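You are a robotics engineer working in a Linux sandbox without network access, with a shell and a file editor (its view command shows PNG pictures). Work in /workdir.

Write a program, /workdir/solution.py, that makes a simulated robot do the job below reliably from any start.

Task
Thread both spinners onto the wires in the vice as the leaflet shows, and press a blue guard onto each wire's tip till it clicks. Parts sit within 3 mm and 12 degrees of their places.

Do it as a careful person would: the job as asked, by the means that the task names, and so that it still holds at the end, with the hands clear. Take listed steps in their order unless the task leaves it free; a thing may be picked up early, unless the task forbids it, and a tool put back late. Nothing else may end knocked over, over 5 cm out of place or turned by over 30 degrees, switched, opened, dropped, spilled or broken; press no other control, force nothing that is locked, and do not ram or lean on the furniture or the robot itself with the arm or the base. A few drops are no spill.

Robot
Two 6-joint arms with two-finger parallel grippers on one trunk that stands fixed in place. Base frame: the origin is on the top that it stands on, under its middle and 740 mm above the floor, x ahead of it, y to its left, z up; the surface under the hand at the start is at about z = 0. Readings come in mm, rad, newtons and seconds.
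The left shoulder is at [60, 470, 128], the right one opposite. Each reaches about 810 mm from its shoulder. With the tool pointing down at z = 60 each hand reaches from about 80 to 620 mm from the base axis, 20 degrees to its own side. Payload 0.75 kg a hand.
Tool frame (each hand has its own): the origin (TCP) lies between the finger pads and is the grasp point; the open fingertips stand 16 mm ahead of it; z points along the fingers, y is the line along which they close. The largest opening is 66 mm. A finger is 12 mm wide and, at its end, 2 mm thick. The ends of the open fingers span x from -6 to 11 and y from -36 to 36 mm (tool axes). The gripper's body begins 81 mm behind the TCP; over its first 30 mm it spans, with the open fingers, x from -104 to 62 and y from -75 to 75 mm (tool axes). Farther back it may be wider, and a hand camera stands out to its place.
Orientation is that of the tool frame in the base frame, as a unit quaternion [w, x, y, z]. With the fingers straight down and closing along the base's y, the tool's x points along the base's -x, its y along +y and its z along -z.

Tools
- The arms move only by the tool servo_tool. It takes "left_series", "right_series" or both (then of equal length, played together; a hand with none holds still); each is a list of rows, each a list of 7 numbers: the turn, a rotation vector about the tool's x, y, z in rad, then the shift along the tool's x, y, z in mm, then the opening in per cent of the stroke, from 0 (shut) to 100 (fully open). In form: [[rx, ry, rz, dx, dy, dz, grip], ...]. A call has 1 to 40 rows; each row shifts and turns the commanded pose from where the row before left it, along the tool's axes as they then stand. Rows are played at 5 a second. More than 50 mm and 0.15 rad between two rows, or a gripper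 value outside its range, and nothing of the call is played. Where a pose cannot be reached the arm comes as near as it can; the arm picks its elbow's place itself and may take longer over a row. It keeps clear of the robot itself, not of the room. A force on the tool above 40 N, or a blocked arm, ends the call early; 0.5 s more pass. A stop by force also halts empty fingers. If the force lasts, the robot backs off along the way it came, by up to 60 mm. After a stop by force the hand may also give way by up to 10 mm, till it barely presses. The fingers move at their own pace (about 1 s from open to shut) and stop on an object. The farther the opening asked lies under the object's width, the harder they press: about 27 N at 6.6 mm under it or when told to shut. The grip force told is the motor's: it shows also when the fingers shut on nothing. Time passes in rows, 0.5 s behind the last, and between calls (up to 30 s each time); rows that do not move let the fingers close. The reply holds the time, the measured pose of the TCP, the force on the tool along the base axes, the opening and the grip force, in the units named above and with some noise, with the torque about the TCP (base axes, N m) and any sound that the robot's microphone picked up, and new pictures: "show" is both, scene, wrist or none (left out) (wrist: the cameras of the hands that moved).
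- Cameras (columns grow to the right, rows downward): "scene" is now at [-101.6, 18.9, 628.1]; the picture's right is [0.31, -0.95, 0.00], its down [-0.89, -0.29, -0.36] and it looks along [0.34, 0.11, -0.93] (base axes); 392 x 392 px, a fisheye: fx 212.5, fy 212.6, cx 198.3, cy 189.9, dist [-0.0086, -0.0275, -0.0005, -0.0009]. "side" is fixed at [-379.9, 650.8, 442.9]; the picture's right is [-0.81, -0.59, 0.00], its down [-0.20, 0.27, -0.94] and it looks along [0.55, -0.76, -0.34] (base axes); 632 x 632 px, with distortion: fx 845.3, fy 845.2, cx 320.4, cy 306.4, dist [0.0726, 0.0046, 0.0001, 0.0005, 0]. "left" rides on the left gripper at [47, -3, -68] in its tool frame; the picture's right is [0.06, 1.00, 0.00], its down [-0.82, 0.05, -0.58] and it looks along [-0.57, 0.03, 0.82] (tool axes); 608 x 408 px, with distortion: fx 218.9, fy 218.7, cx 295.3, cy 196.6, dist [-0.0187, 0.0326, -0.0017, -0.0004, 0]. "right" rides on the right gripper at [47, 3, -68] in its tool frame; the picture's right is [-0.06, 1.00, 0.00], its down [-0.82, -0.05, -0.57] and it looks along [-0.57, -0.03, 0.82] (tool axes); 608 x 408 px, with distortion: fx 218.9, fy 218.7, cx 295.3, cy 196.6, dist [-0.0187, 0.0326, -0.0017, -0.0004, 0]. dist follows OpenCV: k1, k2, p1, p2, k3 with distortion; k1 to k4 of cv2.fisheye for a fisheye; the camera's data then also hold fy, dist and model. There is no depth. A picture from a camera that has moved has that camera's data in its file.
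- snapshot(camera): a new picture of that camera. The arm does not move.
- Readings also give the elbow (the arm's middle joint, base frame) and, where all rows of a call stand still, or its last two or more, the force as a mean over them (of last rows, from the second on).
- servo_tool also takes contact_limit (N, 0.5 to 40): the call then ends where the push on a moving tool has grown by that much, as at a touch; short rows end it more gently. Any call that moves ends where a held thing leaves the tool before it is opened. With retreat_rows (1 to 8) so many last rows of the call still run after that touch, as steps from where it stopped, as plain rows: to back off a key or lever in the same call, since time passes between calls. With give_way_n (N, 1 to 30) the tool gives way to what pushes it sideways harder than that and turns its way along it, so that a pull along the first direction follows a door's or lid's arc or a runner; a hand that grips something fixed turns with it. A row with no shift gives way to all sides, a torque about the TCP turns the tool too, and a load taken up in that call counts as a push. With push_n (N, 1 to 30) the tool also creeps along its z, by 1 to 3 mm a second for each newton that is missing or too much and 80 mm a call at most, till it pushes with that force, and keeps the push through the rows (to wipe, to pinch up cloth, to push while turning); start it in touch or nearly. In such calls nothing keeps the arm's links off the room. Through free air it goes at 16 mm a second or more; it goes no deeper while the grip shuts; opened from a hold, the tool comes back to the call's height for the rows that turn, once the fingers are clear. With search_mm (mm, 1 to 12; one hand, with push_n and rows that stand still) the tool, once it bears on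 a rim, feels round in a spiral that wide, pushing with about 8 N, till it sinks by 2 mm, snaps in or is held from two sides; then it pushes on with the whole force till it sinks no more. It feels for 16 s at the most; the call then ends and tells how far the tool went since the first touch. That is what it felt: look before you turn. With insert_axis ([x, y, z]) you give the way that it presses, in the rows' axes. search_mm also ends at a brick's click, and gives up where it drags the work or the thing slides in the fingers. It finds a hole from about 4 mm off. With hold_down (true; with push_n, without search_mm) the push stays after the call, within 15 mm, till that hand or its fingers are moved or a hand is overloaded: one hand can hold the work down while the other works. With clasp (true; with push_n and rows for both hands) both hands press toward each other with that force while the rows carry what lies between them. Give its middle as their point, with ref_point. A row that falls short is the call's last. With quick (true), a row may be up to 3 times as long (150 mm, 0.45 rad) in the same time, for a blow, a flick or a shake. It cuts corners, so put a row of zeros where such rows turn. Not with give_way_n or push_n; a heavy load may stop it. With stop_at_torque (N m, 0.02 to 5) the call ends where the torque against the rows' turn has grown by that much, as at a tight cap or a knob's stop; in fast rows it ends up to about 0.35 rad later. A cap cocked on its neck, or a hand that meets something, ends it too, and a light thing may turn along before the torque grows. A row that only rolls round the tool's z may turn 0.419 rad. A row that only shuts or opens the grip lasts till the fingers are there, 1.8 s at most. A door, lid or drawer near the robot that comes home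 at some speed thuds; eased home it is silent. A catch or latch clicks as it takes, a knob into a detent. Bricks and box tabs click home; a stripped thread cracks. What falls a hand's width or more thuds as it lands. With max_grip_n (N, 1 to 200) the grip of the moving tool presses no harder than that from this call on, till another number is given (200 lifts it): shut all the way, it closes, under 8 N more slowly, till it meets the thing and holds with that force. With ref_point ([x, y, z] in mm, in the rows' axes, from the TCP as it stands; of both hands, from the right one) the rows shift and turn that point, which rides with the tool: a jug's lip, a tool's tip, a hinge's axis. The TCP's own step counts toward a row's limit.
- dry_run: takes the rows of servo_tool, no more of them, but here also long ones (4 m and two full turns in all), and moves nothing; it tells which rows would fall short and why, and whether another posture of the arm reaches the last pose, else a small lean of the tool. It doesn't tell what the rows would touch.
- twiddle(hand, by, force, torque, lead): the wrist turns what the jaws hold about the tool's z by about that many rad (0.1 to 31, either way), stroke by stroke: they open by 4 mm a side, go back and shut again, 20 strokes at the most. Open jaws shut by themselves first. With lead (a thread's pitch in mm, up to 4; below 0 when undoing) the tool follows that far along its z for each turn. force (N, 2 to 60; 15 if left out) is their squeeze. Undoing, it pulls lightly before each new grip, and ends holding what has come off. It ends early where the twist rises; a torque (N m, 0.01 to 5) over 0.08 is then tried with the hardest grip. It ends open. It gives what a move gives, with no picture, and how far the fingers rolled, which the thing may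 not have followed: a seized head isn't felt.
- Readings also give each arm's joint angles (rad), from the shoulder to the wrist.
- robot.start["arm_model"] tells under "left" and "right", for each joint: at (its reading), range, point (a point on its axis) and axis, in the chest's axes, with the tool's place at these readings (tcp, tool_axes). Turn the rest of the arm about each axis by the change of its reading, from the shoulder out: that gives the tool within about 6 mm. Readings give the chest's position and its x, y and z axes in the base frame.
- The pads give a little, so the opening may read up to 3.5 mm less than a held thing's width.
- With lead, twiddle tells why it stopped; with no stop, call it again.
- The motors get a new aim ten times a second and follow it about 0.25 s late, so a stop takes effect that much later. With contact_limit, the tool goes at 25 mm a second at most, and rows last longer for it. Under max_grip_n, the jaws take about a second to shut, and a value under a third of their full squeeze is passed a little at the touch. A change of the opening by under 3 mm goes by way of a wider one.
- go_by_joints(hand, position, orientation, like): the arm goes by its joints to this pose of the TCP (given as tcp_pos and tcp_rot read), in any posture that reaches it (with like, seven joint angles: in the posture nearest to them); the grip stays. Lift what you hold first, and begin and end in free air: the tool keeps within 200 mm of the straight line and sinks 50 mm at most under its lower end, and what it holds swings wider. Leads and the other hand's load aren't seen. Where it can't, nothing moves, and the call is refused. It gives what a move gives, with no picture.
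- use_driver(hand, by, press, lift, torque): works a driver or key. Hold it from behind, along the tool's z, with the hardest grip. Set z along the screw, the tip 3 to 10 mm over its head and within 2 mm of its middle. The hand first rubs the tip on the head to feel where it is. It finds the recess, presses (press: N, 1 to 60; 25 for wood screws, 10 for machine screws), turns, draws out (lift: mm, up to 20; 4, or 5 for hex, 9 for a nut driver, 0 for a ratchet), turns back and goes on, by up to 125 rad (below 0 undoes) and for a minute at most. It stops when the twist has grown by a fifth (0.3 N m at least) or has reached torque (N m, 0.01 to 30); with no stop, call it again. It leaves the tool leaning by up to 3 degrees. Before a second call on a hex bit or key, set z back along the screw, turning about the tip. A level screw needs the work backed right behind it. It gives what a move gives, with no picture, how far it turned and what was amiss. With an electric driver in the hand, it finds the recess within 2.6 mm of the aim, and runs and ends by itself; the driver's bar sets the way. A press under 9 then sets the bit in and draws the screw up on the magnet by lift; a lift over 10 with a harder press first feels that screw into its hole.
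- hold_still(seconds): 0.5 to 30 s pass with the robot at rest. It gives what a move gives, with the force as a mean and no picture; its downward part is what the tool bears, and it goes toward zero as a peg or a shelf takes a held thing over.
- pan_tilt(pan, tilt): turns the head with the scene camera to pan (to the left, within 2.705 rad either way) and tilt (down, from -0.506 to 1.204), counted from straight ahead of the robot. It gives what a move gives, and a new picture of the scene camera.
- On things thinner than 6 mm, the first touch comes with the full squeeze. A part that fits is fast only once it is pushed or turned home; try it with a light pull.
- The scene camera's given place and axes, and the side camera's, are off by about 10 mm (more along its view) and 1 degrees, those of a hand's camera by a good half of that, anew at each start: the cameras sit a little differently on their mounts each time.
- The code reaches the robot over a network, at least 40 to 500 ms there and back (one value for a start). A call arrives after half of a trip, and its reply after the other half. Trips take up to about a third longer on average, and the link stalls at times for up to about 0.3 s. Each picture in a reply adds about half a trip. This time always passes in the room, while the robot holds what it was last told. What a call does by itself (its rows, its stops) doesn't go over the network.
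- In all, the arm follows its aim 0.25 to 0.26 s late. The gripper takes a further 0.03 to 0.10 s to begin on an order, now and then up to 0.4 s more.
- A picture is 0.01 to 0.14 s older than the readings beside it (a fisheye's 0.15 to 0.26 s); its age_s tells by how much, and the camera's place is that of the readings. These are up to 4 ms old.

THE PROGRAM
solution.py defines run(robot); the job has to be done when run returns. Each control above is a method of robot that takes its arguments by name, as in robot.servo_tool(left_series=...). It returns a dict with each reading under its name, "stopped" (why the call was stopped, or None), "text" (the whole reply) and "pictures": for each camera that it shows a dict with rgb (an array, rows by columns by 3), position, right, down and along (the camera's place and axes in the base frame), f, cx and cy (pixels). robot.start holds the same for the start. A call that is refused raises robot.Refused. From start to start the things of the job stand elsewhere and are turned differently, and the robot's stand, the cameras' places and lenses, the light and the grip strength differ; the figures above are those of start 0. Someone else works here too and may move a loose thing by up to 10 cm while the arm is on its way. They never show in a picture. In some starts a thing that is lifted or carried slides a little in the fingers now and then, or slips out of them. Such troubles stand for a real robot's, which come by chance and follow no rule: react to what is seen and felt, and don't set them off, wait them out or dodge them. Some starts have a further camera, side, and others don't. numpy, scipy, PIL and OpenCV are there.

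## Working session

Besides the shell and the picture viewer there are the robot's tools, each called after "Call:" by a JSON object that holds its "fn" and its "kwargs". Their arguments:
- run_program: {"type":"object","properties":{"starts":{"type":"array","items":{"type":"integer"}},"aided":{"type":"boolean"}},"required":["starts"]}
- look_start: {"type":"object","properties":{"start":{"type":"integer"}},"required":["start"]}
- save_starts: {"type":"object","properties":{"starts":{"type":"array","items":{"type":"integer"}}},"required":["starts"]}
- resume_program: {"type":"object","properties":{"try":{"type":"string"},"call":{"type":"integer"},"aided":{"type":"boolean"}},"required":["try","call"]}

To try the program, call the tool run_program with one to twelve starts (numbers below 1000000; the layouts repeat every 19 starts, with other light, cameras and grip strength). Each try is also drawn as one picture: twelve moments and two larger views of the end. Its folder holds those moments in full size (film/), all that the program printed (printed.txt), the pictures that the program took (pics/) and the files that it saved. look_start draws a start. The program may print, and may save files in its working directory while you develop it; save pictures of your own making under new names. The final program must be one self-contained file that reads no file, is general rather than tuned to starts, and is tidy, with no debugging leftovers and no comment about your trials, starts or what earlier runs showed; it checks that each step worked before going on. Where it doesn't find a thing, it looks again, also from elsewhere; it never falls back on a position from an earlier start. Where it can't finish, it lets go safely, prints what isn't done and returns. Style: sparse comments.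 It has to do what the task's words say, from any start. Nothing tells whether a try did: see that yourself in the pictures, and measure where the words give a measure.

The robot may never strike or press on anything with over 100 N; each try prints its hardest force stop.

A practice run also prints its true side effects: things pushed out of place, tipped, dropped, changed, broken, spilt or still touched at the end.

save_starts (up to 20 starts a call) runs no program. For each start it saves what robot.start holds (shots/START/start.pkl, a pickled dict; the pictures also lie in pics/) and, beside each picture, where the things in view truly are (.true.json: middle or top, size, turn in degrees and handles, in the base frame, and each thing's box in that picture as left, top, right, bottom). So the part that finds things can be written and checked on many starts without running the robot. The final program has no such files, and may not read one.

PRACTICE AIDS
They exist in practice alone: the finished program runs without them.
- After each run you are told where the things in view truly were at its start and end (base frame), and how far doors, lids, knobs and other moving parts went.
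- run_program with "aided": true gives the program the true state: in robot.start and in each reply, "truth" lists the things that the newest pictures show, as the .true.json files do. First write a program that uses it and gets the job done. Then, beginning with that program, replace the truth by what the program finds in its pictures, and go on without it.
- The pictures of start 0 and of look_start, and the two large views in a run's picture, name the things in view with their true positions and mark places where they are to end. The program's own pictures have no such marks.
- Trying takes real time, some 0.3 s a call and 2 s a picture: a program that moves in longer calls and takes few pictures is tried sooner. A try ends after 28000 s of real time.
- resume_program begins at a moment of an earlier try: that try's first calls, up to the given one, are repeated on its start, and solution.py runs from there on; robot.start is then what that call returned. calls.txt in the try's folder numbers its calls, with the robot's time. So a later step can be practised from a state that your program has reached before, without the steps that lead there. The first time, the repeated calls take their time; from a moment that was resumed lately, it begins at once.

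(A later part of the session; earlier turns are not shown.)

```bash
cd /workdir && ls && wc -l src/* && cat dev/build.sh
```

```text
__pycache__
data
dev
pics
runs
shots
solution.py
src
start0
v
   70 src/a_geom.py
  137 src/b_view.py
  101 src/c_arm.py
  107 src/d_kit.py
  249 src/e_parts.py
   77 src/f_room.py
  266 src/g_hand.py
   73 src/h_survey.py
   91 src/i_find.py
  130 src/j_plan.py
  350 src/k_job.py
   11 src/l_run.py
 1662 total
#!/bin/bash
# build.sh [extra dev files...]: solution.py = src/* + extras
cd /workdir; cat src/*.py "$@" > solution.py; python3 -m py_compile solution.py
```

```bash
cd /workdir && cat src/h_survey.py src/l_run.py
```

```text
def overview(hand, heading, rng):
    """The posture with about that heading, well clear of everything, whose picture holds most of the kit's edges."""
    probe, options = hand.probe(), [(0, hand.rest)]
    boxes = (-BOARD, BOARD, BOARD_TOP), (*VICE, VICE_TOP)
    rim = np.vstack([line(a, b, 15)[0] for box in boxes for a, b, _ in top_sides(probe, *box)])
    for u, v, turn, lean in rng.uniform([-140, 0, -0.2, -0.1], [60, 260, 0.2, 0.4], (150, 4)):
        q = hand.posture(frame(tool_axes(heading + turn, lean), [u, v * np.sign(hand.shoulder[1]), 260]))
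        if q is not None and hand.clearance(q)[0] > 35:
            probe.T = hand.pose(q) @ hand.mount
            options.append((probe.shows(probe.project(rim), 20) @ ramp(np.linalg.norm(rim - probe.eye, axis=1), 650, 400), q))
    return max(options, key=lambda option: option[0])[1]


def calibrate(hand, rng):
    """Look at the kit from three postures, to learn the camera's mount and the arm's errors."""
    hand.errors, hand.doubt, shots = np.zeros(18), DOUBT, []
    for turn in np.sign(hand.shoulder[1]) * np.array([-50, -10, 30]) * DEG:
        hand.travel(overview(hand, np.pi + turn, rng), margin=35)
        shots.append((hand.play([], show=True)['pictures'][hand.name], hand.q))
    bright = dict(shots[0][0], rgb=np.max([picture['rgb'] for picture, _ in shots], 0))
    hand.mount, fit = fit_mount(View(bright, hand.given_mount), hand.given_mount)
    views = [hand.look(*shot) for shot in shots]
    note('calibrated', hand.name, fit, [int(v.matched) for v in views])
    return fit > 0.5 and np.median([view.matched for view in views]) > 120


def sight(view, points):
    """How well a view shows things at these points, from 0 to 1."""
    ray = view.eye - points
    distance = np.linalg.norm(ray, axis=-1)
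    over_vice = np.zeros(len(points), bool)
    for z in (20, VICE_TOP + 3):
        passing = points + ray * (np.maximum(z - points[:, 2], 0) / ray[:, 2])[:, None]
        over_vice |= np.all((passing[:, :2] > VICE[0] - 5) & (passing[:, :2] < VICE[1] + 5), 1) & (points[:, 2] < VICE_TOP)
    seen = np.all([view.shows(view.project(points + d), 8) for d in 12 * np.array([EX, -EX, EY, -EY])], 0)
    return seen * ~over_vice * ramp(distance, 380, 230) * ramp(ray[:, 2] / distance, 0.5, 0.8)


def plan_survey(hands, points, rng, most):
    """Postures whose pictures together show the points several times over."""
    options = []
    for hand in hands:
        probe = hand.probe()
        for _ in range(250):
            place = points[rng.integers(len(points))] * [1, 1, 0] + rng.normal(0, [70, 70, 0]) + rng.uniform(110, 230) * EZ
            toward = hand.root[:3, 3] - place
            heading = np.arctan2(toward[1], toward[0]) + rng.uniform(-1.6, 1.6)
            q = hand.posture(frame(tool_axes(heading, rng.uniform(0, 0.45)), place))
            if q is not None and q[2] > 0.6 and hand.clearance(q, alone=True)[0] > 25:
                probe.T = hand.pose(q) @ hand.mount
                options.append((hand, q, sight(probe, points)))
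    chosen, covered = [], np.zeros(len(points))
    while options and len(chosen) < most:
        gains = [(shown * 0.4 ** covered).mean() for _, _, shown in options]
        if max(gains) < 0.012:
            break
        hand, q, shown = options.pop(int(np.argmax(gains)))
        chosen.append((hand, q))
        covered += shown
    return chosen


def survey(hands, points, rng, most):
    chosen, views = plan_survey(hands, points, rng, most), []
    for hand in hands:
        todo, hand.opening = [q for h, q in chosen if h is hand], OPEN
        while todo:
            q = todo.pop(int(np.argmin([np.abs(q - hand.q) @ LEVERS for q in todo])))
            with suppress(Trouble):
                views.append(hand.travel(q, show=True))
    return views


def run(robot):
    job = Job(robot)
    try:
        job.work()
        print('Both spinners are threaded and their guards have clicked home.')
    except (Trouble, robot.Refused) as trouble:
        print('Stopped: %s. Not done: %s.' % (trouble, ', '.join(job.missing()) or 'setting the blades straight'))
    finally:
        job.withdraw()
```

```bash
cd /workdir && cat src/k_job.py
```

```text
class Job:
    def __init__(self, robot):
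        self.robot, self.rng = robot, np.random.default_rng(0)
        self.steps = [[Part(name) for name in step] for step in LEAFLET]
        self.parts = [part for step in self.steps for part in step]
        self.room, self.hands = None, []

    def prepare(self):
        """Find the kit, calibrate both hands on it and take stock of the parts."""
        for pan, tilt in ((0, 1.15), (-0.3, 1.0), (0.3, 1.0), (0, 0.85)):
            base = find_kit(self.robot.pan_tilt(pan=pan, tilt=tilt)['pictures']['scene'])
            if base is not None:
                break
        else:
            raise Trouble('the board with the vice is not in sight')
        self.room = Room(base, self.parts)
        self.hands = [Hand(self.robot, name, self.room) for name in ('right', 'left')]
        self.hands[0].other, self.hands[1].other = self.hands[::-1]
        for hand in self.hands:
            hand.park()
        for hand in self.hands:
            if not any(calibrate(hand, self.rng) for _ in range(4)):
                raise Trouble('the %s camera cannot make out the kit' % hand.name)
        bases = [nudge(hand.root, hand.errors[:6]) @ frame(p=-hand.shoulder) for hand in self.hands]
        self.room.base = nudge(bases[0], gap(bases[1], bases[0]) / 2)
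        views = []
        for _ in range(3):
            views += self.look_over(np.array([20, 0, 0]), [200, 385], 18)
            leaflet = find_leaflet(views)
            if leaflet is not None:
                self.room.leaflet = leaflet - [2, 0]
            self.identify(views, anew=True)
            if all(part.T is not None for part in self.parts):
                break

    def look_over(self, middle, extent, most):
        low, high = np.clip(middle[:2] + np.outer([-1, 1], extent), *self.room.bench())
        places = low + (high - low) * np.mgrid[0:1:17j, 0:1:33j].reshape(2, -1).T
        return survey(self.hands, np.array([[*p, floor_at(p) + 8] for p in places]), self.rng, most)

    def identify(self, views, anew):
        """Find the missing parts, or all loose ones anew, since one may have been taken for another."""
        for part in self.parts:
            if anew and not any(part in wire.stack for wire in self.room.wires):
                part.T, part.on_peg = None, False
        find_parts(views, self.room, [part for part in self.parts if part.T is None])
        note('found', [(p.name, None if p.T is None else p.T[:3, 3].round()) for p in self.parts if p.T is None or p.views and p.views[0] in views])

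    def search(self, part, attempt):
        """Look for a part where it was last, and farther afield with each attempt."""
        extent, most = ((120, 6), (260, 16), (1000, 34))[min(attempt, 2)]
        self.identify(self.look_over(part.last_seen, [extent, extent], most), anew=attempt > 1)
        if part.T is None:
            raise Trouble('the %s is not to be seen' % part.name)

    def close_ups(self, point, slope, distance, count, views=()):
        """Pictures of a point from different sides, taken one at a time by whichever hand is nearer."""
        eyes = [view.eye for view in views]
        for _ in range(count):
            for hand in sorted(self.hands, key=lambda hand: np.linalg.norm(hand.pose()[:3, 3] - point)):
                q = hand.vantage(point, slope, distance, eyes)
                if q is not None:
                    hand.opening = OPEN
                    view = hand.travel(q, show=True)
                    eyes.append(view.eye)
                    yield view
                    break

    def inspect(self, part, views):
        """Make sure how a loose part rests, from close pictures."""
        before = part.T
        plain = views and upright(before) and part.kind not in ('bead', 'blade') and part.colour != 'silver'
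        views = [*views, *self.close_ups(before[:3, 3], 0.6, 150, 0 if plain else 3 - len(views), views)]
        part.T, share = part.examine(views)
        part.views, part.inspected = views + part.views, True
        note('inspect', part.name, share, gap(part.T, before))
        if share < 0.25:
            part.lose('is no longer where it was')
        return plain and upright(part.T) and before[2, 2] * part.T[2, 2] > 0

    def plan(self, part, wire):
        """A hand and a grasp that suit the wire, or else at least serve to move the part."""
        hand, grasp = choose(self.hands, part, wire)
        if hand is None and not part.inspected:
            self.inspect(part, [])
            hand, grasp = choose(self.hands, part, wire)
        if hand is None:
            hand, grasp = choose(self.hands, part, None)
        if hand is None:
            part.failed_grasps = []
            part.lose('cannot be taken as it lies')
        note('PICK', part.name, hand.name, 'lean', np.degrees(np.arctan2(grasp.choice[1][2, 0], -grasp.choice[1][2, 2])), 'cost', grasp.cost, grasp.opening, grasp.short, grasp.threads)
        return hand, grasp

    def hover(self, hand, grasp):
        hand.other.park()
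        hand.opening = grasp.opening
        return hand.travel(hand.reachable(grasp.at(grasp.hover + 40)), show=True)

    def take(self, hand, part, grasp, view):
        """Come down round a resting part and shut the fingers on it; gives its pose in the tool frame."""
        seen = part.recheck(view, 2)
        for _ in range(4):
            part.T = seen
            grasp = Grasp(part, *grasp.choice)
            hand.approach(view.slack @ grasp.at(grasp.hover), grasp.up, min(1.2, (grasp.opening - grasp.width) / 9))
            view = hand.snap()
            seen = part.recheck(view, 1.5)
            miss = (seen - part.T + grasp.tool - view.tool)[:3, 3]
            if across(miss, grasp.up) < 1.8:
                break
        else:
            raise Trouble('the fingers did not come over the %s' % part.name)
        hand.glide((miss @ grasp.up) * grasp.up, wait=1)
        note('down', miss, gap(inverse(view.slack) @ hand.pose(), grasp.tool))
        hand.grip(0)
        note('shut', hand.width, grasp.width, gap(inverse(view.slack) @ hand.pose(), grasp.tool))
        if not -4 < hand.width - grasp.width < 1.5:
            hand.grip(grasp.opening)
            part.lose('was not caught by the fingers')
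        return frame(grasp.grip[:3, :3], carry(inverse(hand.pose()) @ view.slack, seen[:3, 3]) * [1, 0, 1])

    def pick(self, part, wire):
        """Lift the part in the way that suits the wire; gives the hand that holds it."""
        hand, grasp = self.plan(part, wire)
        try:
            view = self.hover(hand, grasp)
            if not (part.on_peg or part.inspected):
                before = part.T
                part.recheck(view, 2)
                if self.inspect(part, [view]):
                    part.T = before
                else:
                    hand, grasp = self.plan(part, wire)
                    view = self.hover(hand, grasp)
            part.grip = part.taken = self.take(hand, part, grasp, view)
        except Trouble:
            part.failed_grasps.append(grasp.tool[:3, :3])
            raise
        part.lay = (grasp.tool @ part.grip)[:3, :3]
        part.T, part.on_peg, part.inspected, part.failed_grasps, hand.load = None, False, False, [], part
        hand.glide(grasp.up * 14, 3)
        hand.glide(grasp.up * (grasp.hover + 16), 10)
        return hand

    def sink(self, hand, part, distance, step):
        reply = hand.glide(-distance * EZ, step, show=True)
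        note('  force', reply[hand.name + '_wrist_force'])
        return part.in_hand(hand.look(reply['pictures'][hand.name]))

    def enter(self, hand, part, wire, R):
        """Bring the held part's hole over the tip and a little way onto the wire; gives its pose."""
        half, tip = part.shape.half, wire.tip[2]
        view = hand.travel(hand.reachable(wire.at(tip + half + 35, R) @ inverse(squared(part.grip, half))), show=True)
        part.in_hand(view)
        for attempt in range(7):
            hand.approach(view.slack @ wire.at(tip + half + 5.5, R) @ inverse(squared(part.grip, half)), EZ, 0.6)
            view = hand.snap()
            miss = carry(part.in_hand(view), -half * EZ) - wire.tip
            note('over tip', miss)
            if across(miss) < 0.8 + 0.15 * attempt:
                break
        else:
            raise Trouble('the %s did not come over the tip' % part.name)
        for depth in (miss[2] + 6, 4):
            T = self.sink(hand, part, max(depth, 2), 2)
            miss = carry(T, -half * EZ) - wire.tip
            note('entered', miss)
            if across(miss) > 2.5:
                break
            if miss[2] < -2.5:
                return T
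        raise Trouble('the %s missed the wire' % part.name)

    def lower(self, hand, part, wire, T, low):
        for _ in range(3):
            if T[2, 3] - low > 2.5:
                T = self.sink(hand, part, T[2, 3] - low, 5)
                note('low', T[:3, 3] - wire.at(low)[:3, 3])
                if across(T[:3, 3] - wire.tip) > 3.5:
                    raise Trouble('the %s is beside the wire' % part.name)
        if T[2, 3] > wire.tip[2]:
            raise Trouble('the %s sticks at the tip' % part.name)

    def press(self, hand, part):
        for _ in range(20):
            if self.room.clicked():
                return
            reply = hand.glide(-2.5 * EZ, 1.3)
            note('PRESS', hand.pose(hand.goal)[:3, 3] - hand.pose()[:3, 3], carry(hand.pose(), part.grip[:3, 3]), reply[hand.name + '_wrist_force'], hand.width)
            if reply[hand.name + '_wrist_force'][2] > 26 and not self.room.clicked():
                break
        raise Trouble('the %s did not click' % part.name)

    def let_go(self, hand, part, wire, push=0.0):
        hand.grip(min(hand.width + 14, OPEN), push)
        hand.load, part.T, part.grip, part.last_seen = None, None, None, wire.tip
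        hand.rise(wire.tip[2] + 45)

    def thread(self, hand, part, wire, R, low):
        self.room.sounds.clear()
        T = self.enter(hand, part, wire, R)
        if part.kind == 'guard':
            self.press(hand, part)
        else:
            self.lower(hand, part, wire, T, low)
        self.let_go(hand, part, wire, 0.4 * (part.kind == 'guard'))

    def on_wire(self, part, wire, least=0.4):
        """The part's pose if close pictures show it in its place on the wire, else None."""
        seat = wire.seat(part)
        for view in self.close_ups(wire.at(seat)[:3, 3], 0.7, 165, 3):
            yaws = np.arange(0, 180, 18) * DEG if part.shape.wings else [0]
            T, share, _ = max((part.fit([view], wire.at(seat, rot(EZ * yaw)), [0.7, 0.7, 1.5, 0.05, 0.05, 0.2], (6, 4, 3))
                               for yaw in yaws), key=lambda found: found[1])
            note('on wire', part.name, share, T[:3, 3] - wire.at(seat)[:3, 3], np.degrees(heading_of(T)), part.takes(part.tint([view], T)))
            if share > least and np.linalg.norm(T[:3, 3] - wire.at(seat)[:3, 3]) < 3.5:
                return wire.at(seat, rot(EZ * heading_of(T)))
        return None

    def twist(self, part, wire):
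        for turn in -askew(part.T) * np.array([1, 0.5, 0.25]):
            hand, grasp = choose_turn(self.hands, part, part.T @ frame(rot(EZ * turn)))
            if hand:
                break
        else:
            raise Trouble('the %s cannot be reached on its wire' % part.name)
        view = self.hover(hand, grasp)
        self.take(hand, part, grasp, view)
        axis, held = view.slack @ wire.at(0), hand.pose()
        postures = [hand.reachable(axis @ frame(rot(EZ * t)) @ inverse(axis) @ held) for t in np.linspace(0, turn, 9)]
        hand.play([q + sag(q) for q in postures], wait=1)
        self.let_go(hand, part, wire)

    def straighten(self, part, wire):
        """Turn a blade on its wire till it is seen to lie along the vice; tells whether it does."""
        for _ in range(6):
            with self.retrying():
                part.T = self.on_wire(part, wire, 0.3)
                if part.T is None:
                    raise Trouble('the %s does not show on its wire' % part.name)
                if abs(askew(part.T)) < 7 * DEG:
                    return True
                self.twist(part, wire)
        return False

    def set_down(self, hand, part):
        """Lay the held part on a free patch, upright if the grip allows it."""
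        options = []
        for u, v in np.mgrid[-140:150:18, -280:281:20].reshape(2, -1).T:
            patch = np.array([[u + a, v + b, 0.0] for a in (-35, 0, 35) for b in (-35, 0, 35)])
            if len({floor_at(p) for p in patch}) == 1 and floor_at(patch[4]) < VICE_TOP:
                room = self.room.distance(patch + (floor_at(patch[4]) + 12) * EZ).min()
                options.append((np.hypot(u - 55, v) / 200 + ramp(room, 12, 0) * 3 + self.rng.uniform(0, 0.3), patch[4]))
        lays = [(np.eye(3), 1.5)] * int(part.grip[2, 2] < -0.6)
        if part.shape.polar and part.lay[2, 2] < -0.8:
            lays += [(part.lay @ rot(part.grip[1, :3] * turn), 3) for turn in (1.3, -1.3)]
        hanging = tool_axes(0, 0.2) @ part.grip[:3, :3]
        for R, gap_below in lays + [(R, height) for height in (1.5, 4, 8, 14) for R in (part.lay, hanging)]:
            for _, place in sorted(options, key=lambda option: option[0])[:25]:
                for yaw in self.rng.permutation(12) * np.pi / 6:
                    T = part.shape.resting(rot(EZ * yaw) @ R, place)
                    tools = [frame(p=(gap_below + height) * EZ) @ T @ inverse(part.grip) for height in (0, 12, 30, 48)]
                    postures = [hand.posture(tool) for tool in tools]
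                    if all(q is not None for q in postures) and np.all(
                            hand.clearance(postures, min(hand.width + 12, OPEN), alone=True) > [-1, 8, 10, 12]):
                        note('SET DOWN', part.name, T[:3, 3], T[2, 2])
                        view = hand.travel(postures[3], show=True)
                        hand.approach(view.slack @ tools[1], EZ, 2)
                        hand.glide((carry(view.slack, tools[0][:3, 3]) - hand.pose()[:3, 3]) * EZ - EZ, 3, wait=1)
                        hand.grip(min(hand.width + 12, OPEN))
                        hand.load, part.grip, part.T, part.views, part.last_seen = None, None, T, [], T[:3, 3]
                        return hand.rise(70)
        raise Trouble('there is no free place for the %s' % part.name)

    def recover(self):
        """After a trouble: note what has left the fingers, and lift the hands clear."""
        for hand in self.hands:
            with suppress(Trouble):
                place = hand.pose()[:3, 3]
                if hand.opening == 0:
                    hand.play([], wait=3)
                if hand.load and hand.width < 3:
                    hand.load.grip, hand.load.last_seen, hand.load = None, place, None
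                if hand.opening == 0 and not hand.load:
                    hand.grip(min(hand.width + 24, OPEN))
                hand.rise(245 if min(across(place - wire.tip) for wire in self.room.wires) < 40 and place[2] > 60 else 75)

    @contextmanager
    def retrying(self):
        try:
            yield
        except (Trouble, self.robot.Refused) as trouble:
            print('Trying again:', trouble)
            note('TROUBLE', trouble)
            self.recover()

    def fit_on(self, part, wire):
        misses, searches = 0, 0
        for _ in range(30):
            with self.retrying():
                hand = next((hand for hand in self.hands if hand.load is part), None)
                if hand is None and part.T is None and across(part.last_seen - wire.tip) < 30:
                    part.T = self.on_wire(part, wire, 0.28 if searches > 1 else 0.4)
                    part.inspected = part.T is not None
                    if part.inspected and (part.kind != 'guard' or self.room.clicked()):
                        return wire.stack.append(part)
                if hand is None and part.T is None:
                    if searches == 7:
                        break
                    searches += 1
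                    self.search(part, searches - 1)
                if hand is None:
                    hand, misses, searches = self.pick(part, wire), 0, 0
                if misses:
                    part.in_hand(hand.snap(), knocked=True)
                ways = thread_ways(hand, part, part.grip, hand.width, wire)
                if ways and misses < (2 if part.kind == 'bead' else 3):
                    misses += 1
                    self.thread(hand, part, wire, *ways[0 if misses < 3 else len(ways) // 2][1:])
                else:
                    self.set_down(hand, part)
        raise Trouble('the %s could not be put on the %s wire' % (part.name, wire.name))

    def work(self):
        self.prepare()
        for step in self.steps:
            for part, wire in zip(step, self.room.wires):
                self.fit_on(part, wire)
                if part.shape.wings and abs(askew(part.T)) > 7 * DEG:
                    self.straighten(part, wire)
        blades = [(part, wire) for wire in self.room.wires for part in wire.stack if part.shape.wings]
        crooked = [part.name for part, wire in blades if not self.straighten(part, wire)]
        if crooked:
            raise Trouble('the %s is not seen to lie along the vice' % ' and the '.join(crooked))

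    def withdraw(self):
        """Put down whatever is still held and take the hands away."""
        for hand in self.hands:
            for _ in range(3):
                with self.retrying():
                    if hand.load:
                        self.set_down(hand, hand.load)
                    hand.park()

    def missing(self):
        done = [part for wire in (self.room.wires if self.room else []) for part in wire.stack]
        return ['%s on the %s wire' % (part.name, name) for step in self.steps for part, name in zip(step, WIRES) if part not in done]
```

```bash
cd /workdir && cat src/e_parts.py
```

```text
class Shape:
    """A kind of part about its middle, the bore along z: convex pieces, the ends that show a hole, and other rings."""

    def __init__(self, profile, polar=False, holes=(-1, 1), creases=(), wings=False):
        self.profile, self.polar, self.holes, self.creases, self.wings = np.array(profile, float), polar, holes, creases, wings
        self.radius, self.half = self.profile.max(0)
        self.pieces = [lathe(profile, 32)]
        inset = max(self.half - 0.7 * self.radius, 0)
        self.rods = [(-inset * EZ, inset * EZ, self.radius + 0.3)]
        if wings:
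            x = [4.5, 7, 10, 13, 16, 19, 21.5, 23.5, 24.4]
            wide = [1.7, 3.6, 5.2, 6.05, 6.46, 6.2, 5.1, 3, 0.5]
            wing = carry(frame(rot(EX * PITCH)), [(a, s * b, z) for a, b in zip(x, wide) for s in (-1, 1) for z in (-0.4, 0.4)])
            self.pieces += [wing, wing * [-1, -1, 1]]
            self.rods += [(s * 14 * EX, s * 19 * EX, 5.6) for s in (-1, 1)] + [(-12 * EX, 12 * EX, 3)]
        self.vertices = np.vstack(self.pieces)

    def resting(self, R, place):
        return frame(R, [*place[:2], floor_at(place) - (self.vertices @ R[2]).min()])

    def attitudes(self, headings):
        """The ways in which it may rest on a level surface."""
        if self.wings:
            return [rot(EZ * h) @ rot(EX * roll) for h in headings for roll in (0, 0.6, -0.6, 1.6)]
        tilts = (1.75, -1.75) if self.polar else (1.57,) if self.half > self.radius else (0.8, 1.57, 2.35)
        return [np.eye(3), rot(EX * np.pi)][:1 + self.polar] + [rot(EZ * h) @ rot(EY * t) for h in headings for t in tilts]


def barrel(half):
    return Shape([(6.95 - 2.7 * t * t, half * t) for t in np.linspace(-1, 1, 9)])


PITCH, BORE, BALL = 0.585, 2.7, 6.35
SHAPES = {'bead': Shape([(np.sqrt(6.4 ** 2 - z * z), z) for z in np.linspace(-5, 5, 9)], creases=[(1.7, -3.5), (1.7, 3.5)]),
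          'sleeve': Shape([(4.6, -9), (5, -8.5), (5, 8.5), (4.6, 9)]), 'brass body': barrel(13), 'silver body': barrel(10),
          'bell': Shape([(8.8, -6.5), (8.8, -4), (8.5, -1), (7.6, 2), (6.1, 4.7), (4, 6.5)], polar=True),
          'blade': Shape([(4.65, -6), (4.65, 6)], wings=True),
          'guard': Shape([(5.7, -8), (6, 0), (6, 5), (3.7, 8)], polar=True, holes=(-1,), creases=[(6, 4.9)])}
HUES = {'red': (1.15, 0.35), 'orange': (0.92, 1.16), 'yellow': (0.31, 1.7), 'brass': (0.41, 1.15), 'green': (-0.3, 0.8),
        'blue': (-0.22, -0.4), 'white': (0.17, 0.25), 'black': (0.25, 0.33), 'silver': (0.21, 0.33)}
LEAFLET = [('red sleeve', 'green sleeve'), ('black bead', 'white bead'), ('brass body', 'silver body'),
           ('yellow bead', 'orange bead'), ('brass bell', 'yellow bead'), ('red bead', 'brass blade'),
           ('silver blade', 'black bead'), ('red bead', 'blue guard'), ('blue guard',)]


def hue(colour):
    return colour[..., :2] - colour[..., 1:]


def upright(T):
    return abs(T[2, 2]) > 0.99


def squared(grip, half):
    """A grip as it will be once the wire has rolled the part straight between the pads, about its lower hole."""
    bore = grip[:3, 2]
    R = rot(unit(np.cross(bore, bore * [1, 0, 1])) * np.arcsin(abs(bore[1]))) @ grip[:3, :3]
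    return frame(R, carry(grip, -half * EZ) + half * R[:, 2])


def bead_shading(view, middle, bores):
    """For each direction of the bore: how well a lit bead with its flats and hole explains the picture of it."""
    sight_line = unit(view.eye - middle)
    side = unit(np.cross(sight_line, view.T[:3, 0]))
    axes, grid = np.array([side, np.cross(sight_line, side), sight_line]), np.linspace(-8, 8, 49)
    x, y = np.meshgrid(grid, grid)
    ball = np.dstack([x, y, np.sqrt(np.maximum(BALL ** 2 - x * x - y * y, 0))])
    ground = [wave(k * np.arctan2(y, x)) for k in range(4) for wave in (np.cos, np.sin)]
    blur = np.exp(-2 * (grid[::2, None] - grid) ** 2) / 3.76
    pixels = view.project(middle + ball[::2, ::2, :2] @ axes[:2])
    used = (np.hypot(x, y)[::2, ::2] < 7.1) & view.shows(pixels)
    colours, scores = sample(view.rgb, pixels)[used] + 12, np.zeros(len(bores))
    weight = 1 / colours.mean(1, keepdims=True)
    for i, bore in enumerate(bores @ axes.T if used.sum() > 200 else []):
        bore = bore * np.copysign(1, bore[2])
        height = ball @ bore
        face, floor = (np.linalg.norm(ball - ((height - z) / max(bore[2], 1e-3))[..., None] * EZ - z * bore, axis=2) for z in (5, 3.5))
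        body, hole = (ball[..., 2] > 0) & np.where(height > 5, face < 3.9, height > -5), (height > 5) & (face < 3.2)
        normal = np.where(height > 5, bore[:, None, None], ball.transpose(2, 0, 1) / BALL)
        terms = blur @ np.array([body, *(body * normal), hole, hole & (floor < 1.75), x / 6, y / 6, *(~body * ground)]) @ blur.T
        rim = terms[0] * (1 - terms[0])
        terms[6:8] *= rim
        A = np.vstack([terms[:, used], rim[used]]).T * weight
        factors = np.linalg.solve(A.T @ A + 0.01 * weight.mean() ** 2 * np.eye(A.shape[1]), A.T @ (colours * weight))
        scores[i] = -np.log(np.abs(colours * weight - A @ factors).mean())
    return scores


class Part:
    """T is its pose in the kit's frame while it rests, `grip` its pose in the tool frame while it is held."""

    def __init__(self, name):
        self.name, (self.colour, self.kind) = name, name.split()
        self.shape = SHAPES.get(name) or SHAPES[self.kind]
        self.T, self.grip, self.taken, self.on_peg = None, None, None, False
        self.views, self.last_seen, self.inspected, self.lay = [], np.zeros(3), False, np.eye(3)
        self.failed_grasps, self.not_at = [], []

    def rods(self):
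        return [(carry(self.T, a), carry(self.T, b), r) for a, b, r in self.shape.rods]

    def balls(self):
        return np.array([[*carry(self.grip, p), r] for a, b, r in self.shape.rods for p in np.linspace(a, b, 3)])

    def cue(self, inner, outer):
        step = ramp(np.linalg.norm(inner - outer, axis=-1), 0.05, 0.25)
        if self.colour == 'silver' or self.colour in ('white', 'black') and self.grip is not None:
            return step
        if self.colour == 'black':
            return ramp((outer - inner).mean(-1), 0.08, 0.35)
        if self.colour == 'white':
            return np.maximum(ramp((inner - outer)[..., 2], 0.03, 0.2), 0.3 * step)
        toward = (unit(HUES[self.colour] - hue(outer)) * hue(inner - outer)).sum(-1)
        return np.maximum(ramp(toward, 0.03, 0.22), 0.2 * step)

    def edges(self, view, T, reach):
        pieces, groups = [carry(T, piece) for piece in self.shape.pieces], []
        rings = [view.project(piece[view.hull(piece)]) for piece in pieces] if self.shape.wings else []
        for i, piece in enumerate(pieces):
            points, tangents = outline(view, piece, 1.5)
            free = np.ones(len(points), bool)
            for ring in rings[:i] + rings[i + 1:]:
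                side, to = np.roll(ring, -1, 0) - ring, view.project(points)[:, None] - ring
                free &= (side[:, 0] * to[..., 1] - side[:, 1] * to[..., 0]).min(1) < 0
            groups.append(Edges(view, points[free], tangents[free], self.cue, reach))
        distance = np.linalg.norm(view.eye - T[:3, 3])
        close, circle = distance < 135, lathe([(1, 0)], 20 if distance < 135 else 10) @ T[:3, :3].T
        for end, face in zip((-1, 1), self.shape.profile[[0, -1]]):
            normal = end * T[:3, 2]
            facing = unit(view.eye - carry(T, face[1] * EZ)) @ normal
            rims = [(BORE, face[1])] * (end in self.shape.holes) + [face] * bool(close or self.colour in ('silver', 'brass'))
            rims += [(r, z) for r, z in self.shape.creases if z * end > 0 and facing > 0.75 and distance < 170]
            if reach <= 4 and facing > 0.35:
                groups += [Edges(view, carry(T, z * EZ) + r * circle, np.cross(circle, normal), any_step, min(reach, 3))
                           for r, z in rims]
        return [g for g in groups if g.count]

    def fit(self, views, guess, spread, reaches, T=None):
        """The pose that lays the part on its edges in the views, the share of them that match, and its covariance."""
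        stiffness = np.linalg.inv(spread) if np.ndim(spread) == 2 else np.diag(np.asarray(spread, float) ** -2)
        T, share, information = guess if T is None else T, 0, 0
        for reach in reaches:
            groups = [g for view in views for g in self.edges(view, T, reach)]
            if sum(g.count for g in groups) < 12:
                return T, 0, np.linalg.inv(stiffness)
            step, information, match = settle(groups, [g.motion(T[:3, 3]) for g in groups], gap(guess, T), stiffness,
                                              narrowing(reach))
            T, share = nudge(T, step), match.mean()
        return T, share, np.linalg.inv(stiffness + information)

    def bore_scores(self, view, guess, attitudes):
        """How well each attitude of a bead near the guessed place suits a picture."""
        ball, middle = lathe([(np.sqrt(BALL ** 2 - z * z), z) for z in np.linspace(-6, 6, 11)]), guess
        for reach in (6, 3):
            edges = Edges(view, *outline(view, ball + middle, 1), self.cue, reach)
            if edges.count:
                middle = middle + settle([edges], [edges.slope], guess - middle, np.eye(3) / 4, narrowing(reach))[0]
        return bead_shading(view, middle, np.array(attitudes)[:, :, 2])

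    def lose(self, reason):
        self.not_at.append(self.T[:3, 3])
        self.T, self.grip, self.on_peg = None, None, False
        raise Trouble('the %s %s' % (self.name, reason))

    def recheck(self, view, loose):
        """The pose of the resting part as this picture has it."""
        T, share, _ = self.fit([view], self.T, [loose, loose, 0.3, 0.01, 0.01, 0.02], (10, 6, 4, 3))
        note('recheck', self.name, share, gap(T, self.T), int(view.matched))
        if share < 0.28:
            self.lose('is no longer where it was')
        return T

    def in_hand(self, view, knocked=False):
        """The pose of the held part from the holder's picture; it may have slid, and a bead or a knocked part turned."""
        view.hidden[:] = 0
        expected, closing = view.tool @ self.taken, view.tool[:3, 1]
        side = unit(np.cross(closing, expected[:3, 3] - view.eye))
        axes = np.c_[side, closing, np.cross(side, closing)]

        def best(spread, reaches, starts):
            return max((self.fit([view], expected, turned(axes, spread), reaches, nudge(expected, np.kron(np.eye(2), axes) @ start))
                        for start in np.array(starts, float)), key=lambda found: found[1])[:2]

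        T, share = best([0.6, 0.3, 0.6, 0.02, 0.04, 0.02], (4, 4, 3), [np.zeros(6)])
        note('held', self.name, share, gap(inverse(view.tool) @ T, self.taken), int(view.matched))
        others = [(*best([3, 0.4, 2, 0.02, 0.03, 0.02], (8, 4, 4, 3), [[x, 0, 0, 0, 0, 0] for x in (0, -3, 3, -6, 6)]), 0.1)]
        if self.kind == 'bead':
            rolls = [[0, 0, 0, a, b, 0] for a in np.linspace(-0.45, 0.45, 7) for b in (0, -0.3, 0.3)[:1 + 2 * knocked]]
            others.append((*best([1, 0.3, 0.7, 0.3, 0.25 if knocked else 0.04, 0.1], (4, 3, 3), rolls), 0.02))
        else:
            turns = [[x, 0, 0, 0, b, 0] for x in (0, -2.5, 2.5) for b in (0, -0.2, 0.2, -0.4, 0.4)]
            others.append((*best([2.5, 0.4, 1.5, 0.03, 0.25, 0.03], (4, 4, 3, 3), turns), 0.06 if knocked else 0.2))
        moved, better, handicap = max(others, key=lambda other: other[1] - other[2])
        if better - handicap > share:
            note('  SLID', better, handicap, gap(inverse(view.tool) @ moved, self.taken))
            T, self.taken = moved, inverse(view.tool) @ moved
        self.grip = inverse(view.tool) @ T
        return T

    def tint(self, views, T):
        """The colour that the views show where the part would be."""
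        colours = [np.zeros((0, 3))]
        for view in views:
            inside = np.zeros_like(view.hidden)
            for piece in self.shape.pieces:
                view.paint(inside, carry(T, piece))
            colours.append(view.rgb[(cv2.erode(inside, None) > 0) & (view.hidden == 0)])
        colours = np.vstack(colours)
        return np.log(np.median(colours, 0) + 12) if len(colours) else np.zeros(3)

    def takes(self, colour):
        """Whether a colour can be this part's."""
        off = {name: np.linalg.norm((hue(colour) - h) * [1.5, 1]) for name, h in HUES.items()}
        return off[self.colour] < min(off.values()) + (0.3 if self.colour in ('brass', 'yellow') else 0.15)

    def matches(self, views, T):
        """The stricter test for a fitted pose: brass in the shade is nearly grey, but still yellowish."""
        colour = self.tint(views, T)
        return self.takes(colour) and not (self.colour in ('silver', 'white', 'black') and hue(colour) @ [-1, 1] > 0.32)

    def rest(self, views, starts, reaches, loose=4.0):
        """The best of some resting poses, fitted to the views, with its share of matching edges."""
        found = []
        for T in starts:
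            level = upright(T)
            spread = [loose, loose, 0.4, 0.01, 0.01, 0.3 if self.shape.wings else 0.01] if level else [loose, loose, 1.5, 0.2, 0.2, 0.3]
            for _ in range(1 + level):
                T, share, _ = self.fit(views, T, spread, reaches)
            found.append((T, share + 0.03 * (level and T[2, 2] > 0)))
        note('  rest', self.name, [(round(float(f[1]), 2), int(np.degrees(np.arccos(np.clip(f[0][2, 2], -1, 1))))) for f in sorted(found, key=lambda f: -f[1])[:4]]) if loose < 4 else 0
        return max(found, key=lambda f: f[1])

    def examine(self, views):
        """How the part rests, from new close views; tried from all its attitudes, and once more if that moves it."""
        T, shape = self.T, self.shape
        if self.kind == 'bead':
            middle = self.fit(views, shape.resting(np.eye(3), T[:3, 3]), [3, 3, 1, 0.01, 0.01, 0.01], (10, 8, 4, 3))[0][:3, 3]
            attitudes = [np.eye(3)] + [rot(EZ * h * DEG) @ rot(EY * t * DEG) for t in (52, 66, 79, 90) for h in range(0, 360, 12)]
            scores = sum((self.bore_scores(view, middle, attitudes) for view in views), np.eye(len(attitudes))[0] / 20)
            return self.fit(views, shape.resting(attitudes[np.argmax(scores)], middle), [1.5, 1.5, 0.7, 0.01, 0.01, 0.01], (4, 3))[:2]
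        for _ in range(3):
            headings = heading_of(T) + np.array([0, -0.25, 0.25]) if shape.wings else np.arange(6) * np.pi / 6
            starts = [T] + [shape.resting(R, T[:3, 3]) for R in shape.attitudes(headings)]
            T, share = self.rest((views + self.views)[:4], starts, (8, 4, 3, 3), 2)
            if np.linalg.norm((T - starts[0])[:3, 3]) < 1.5:
                break
        return T, share
```

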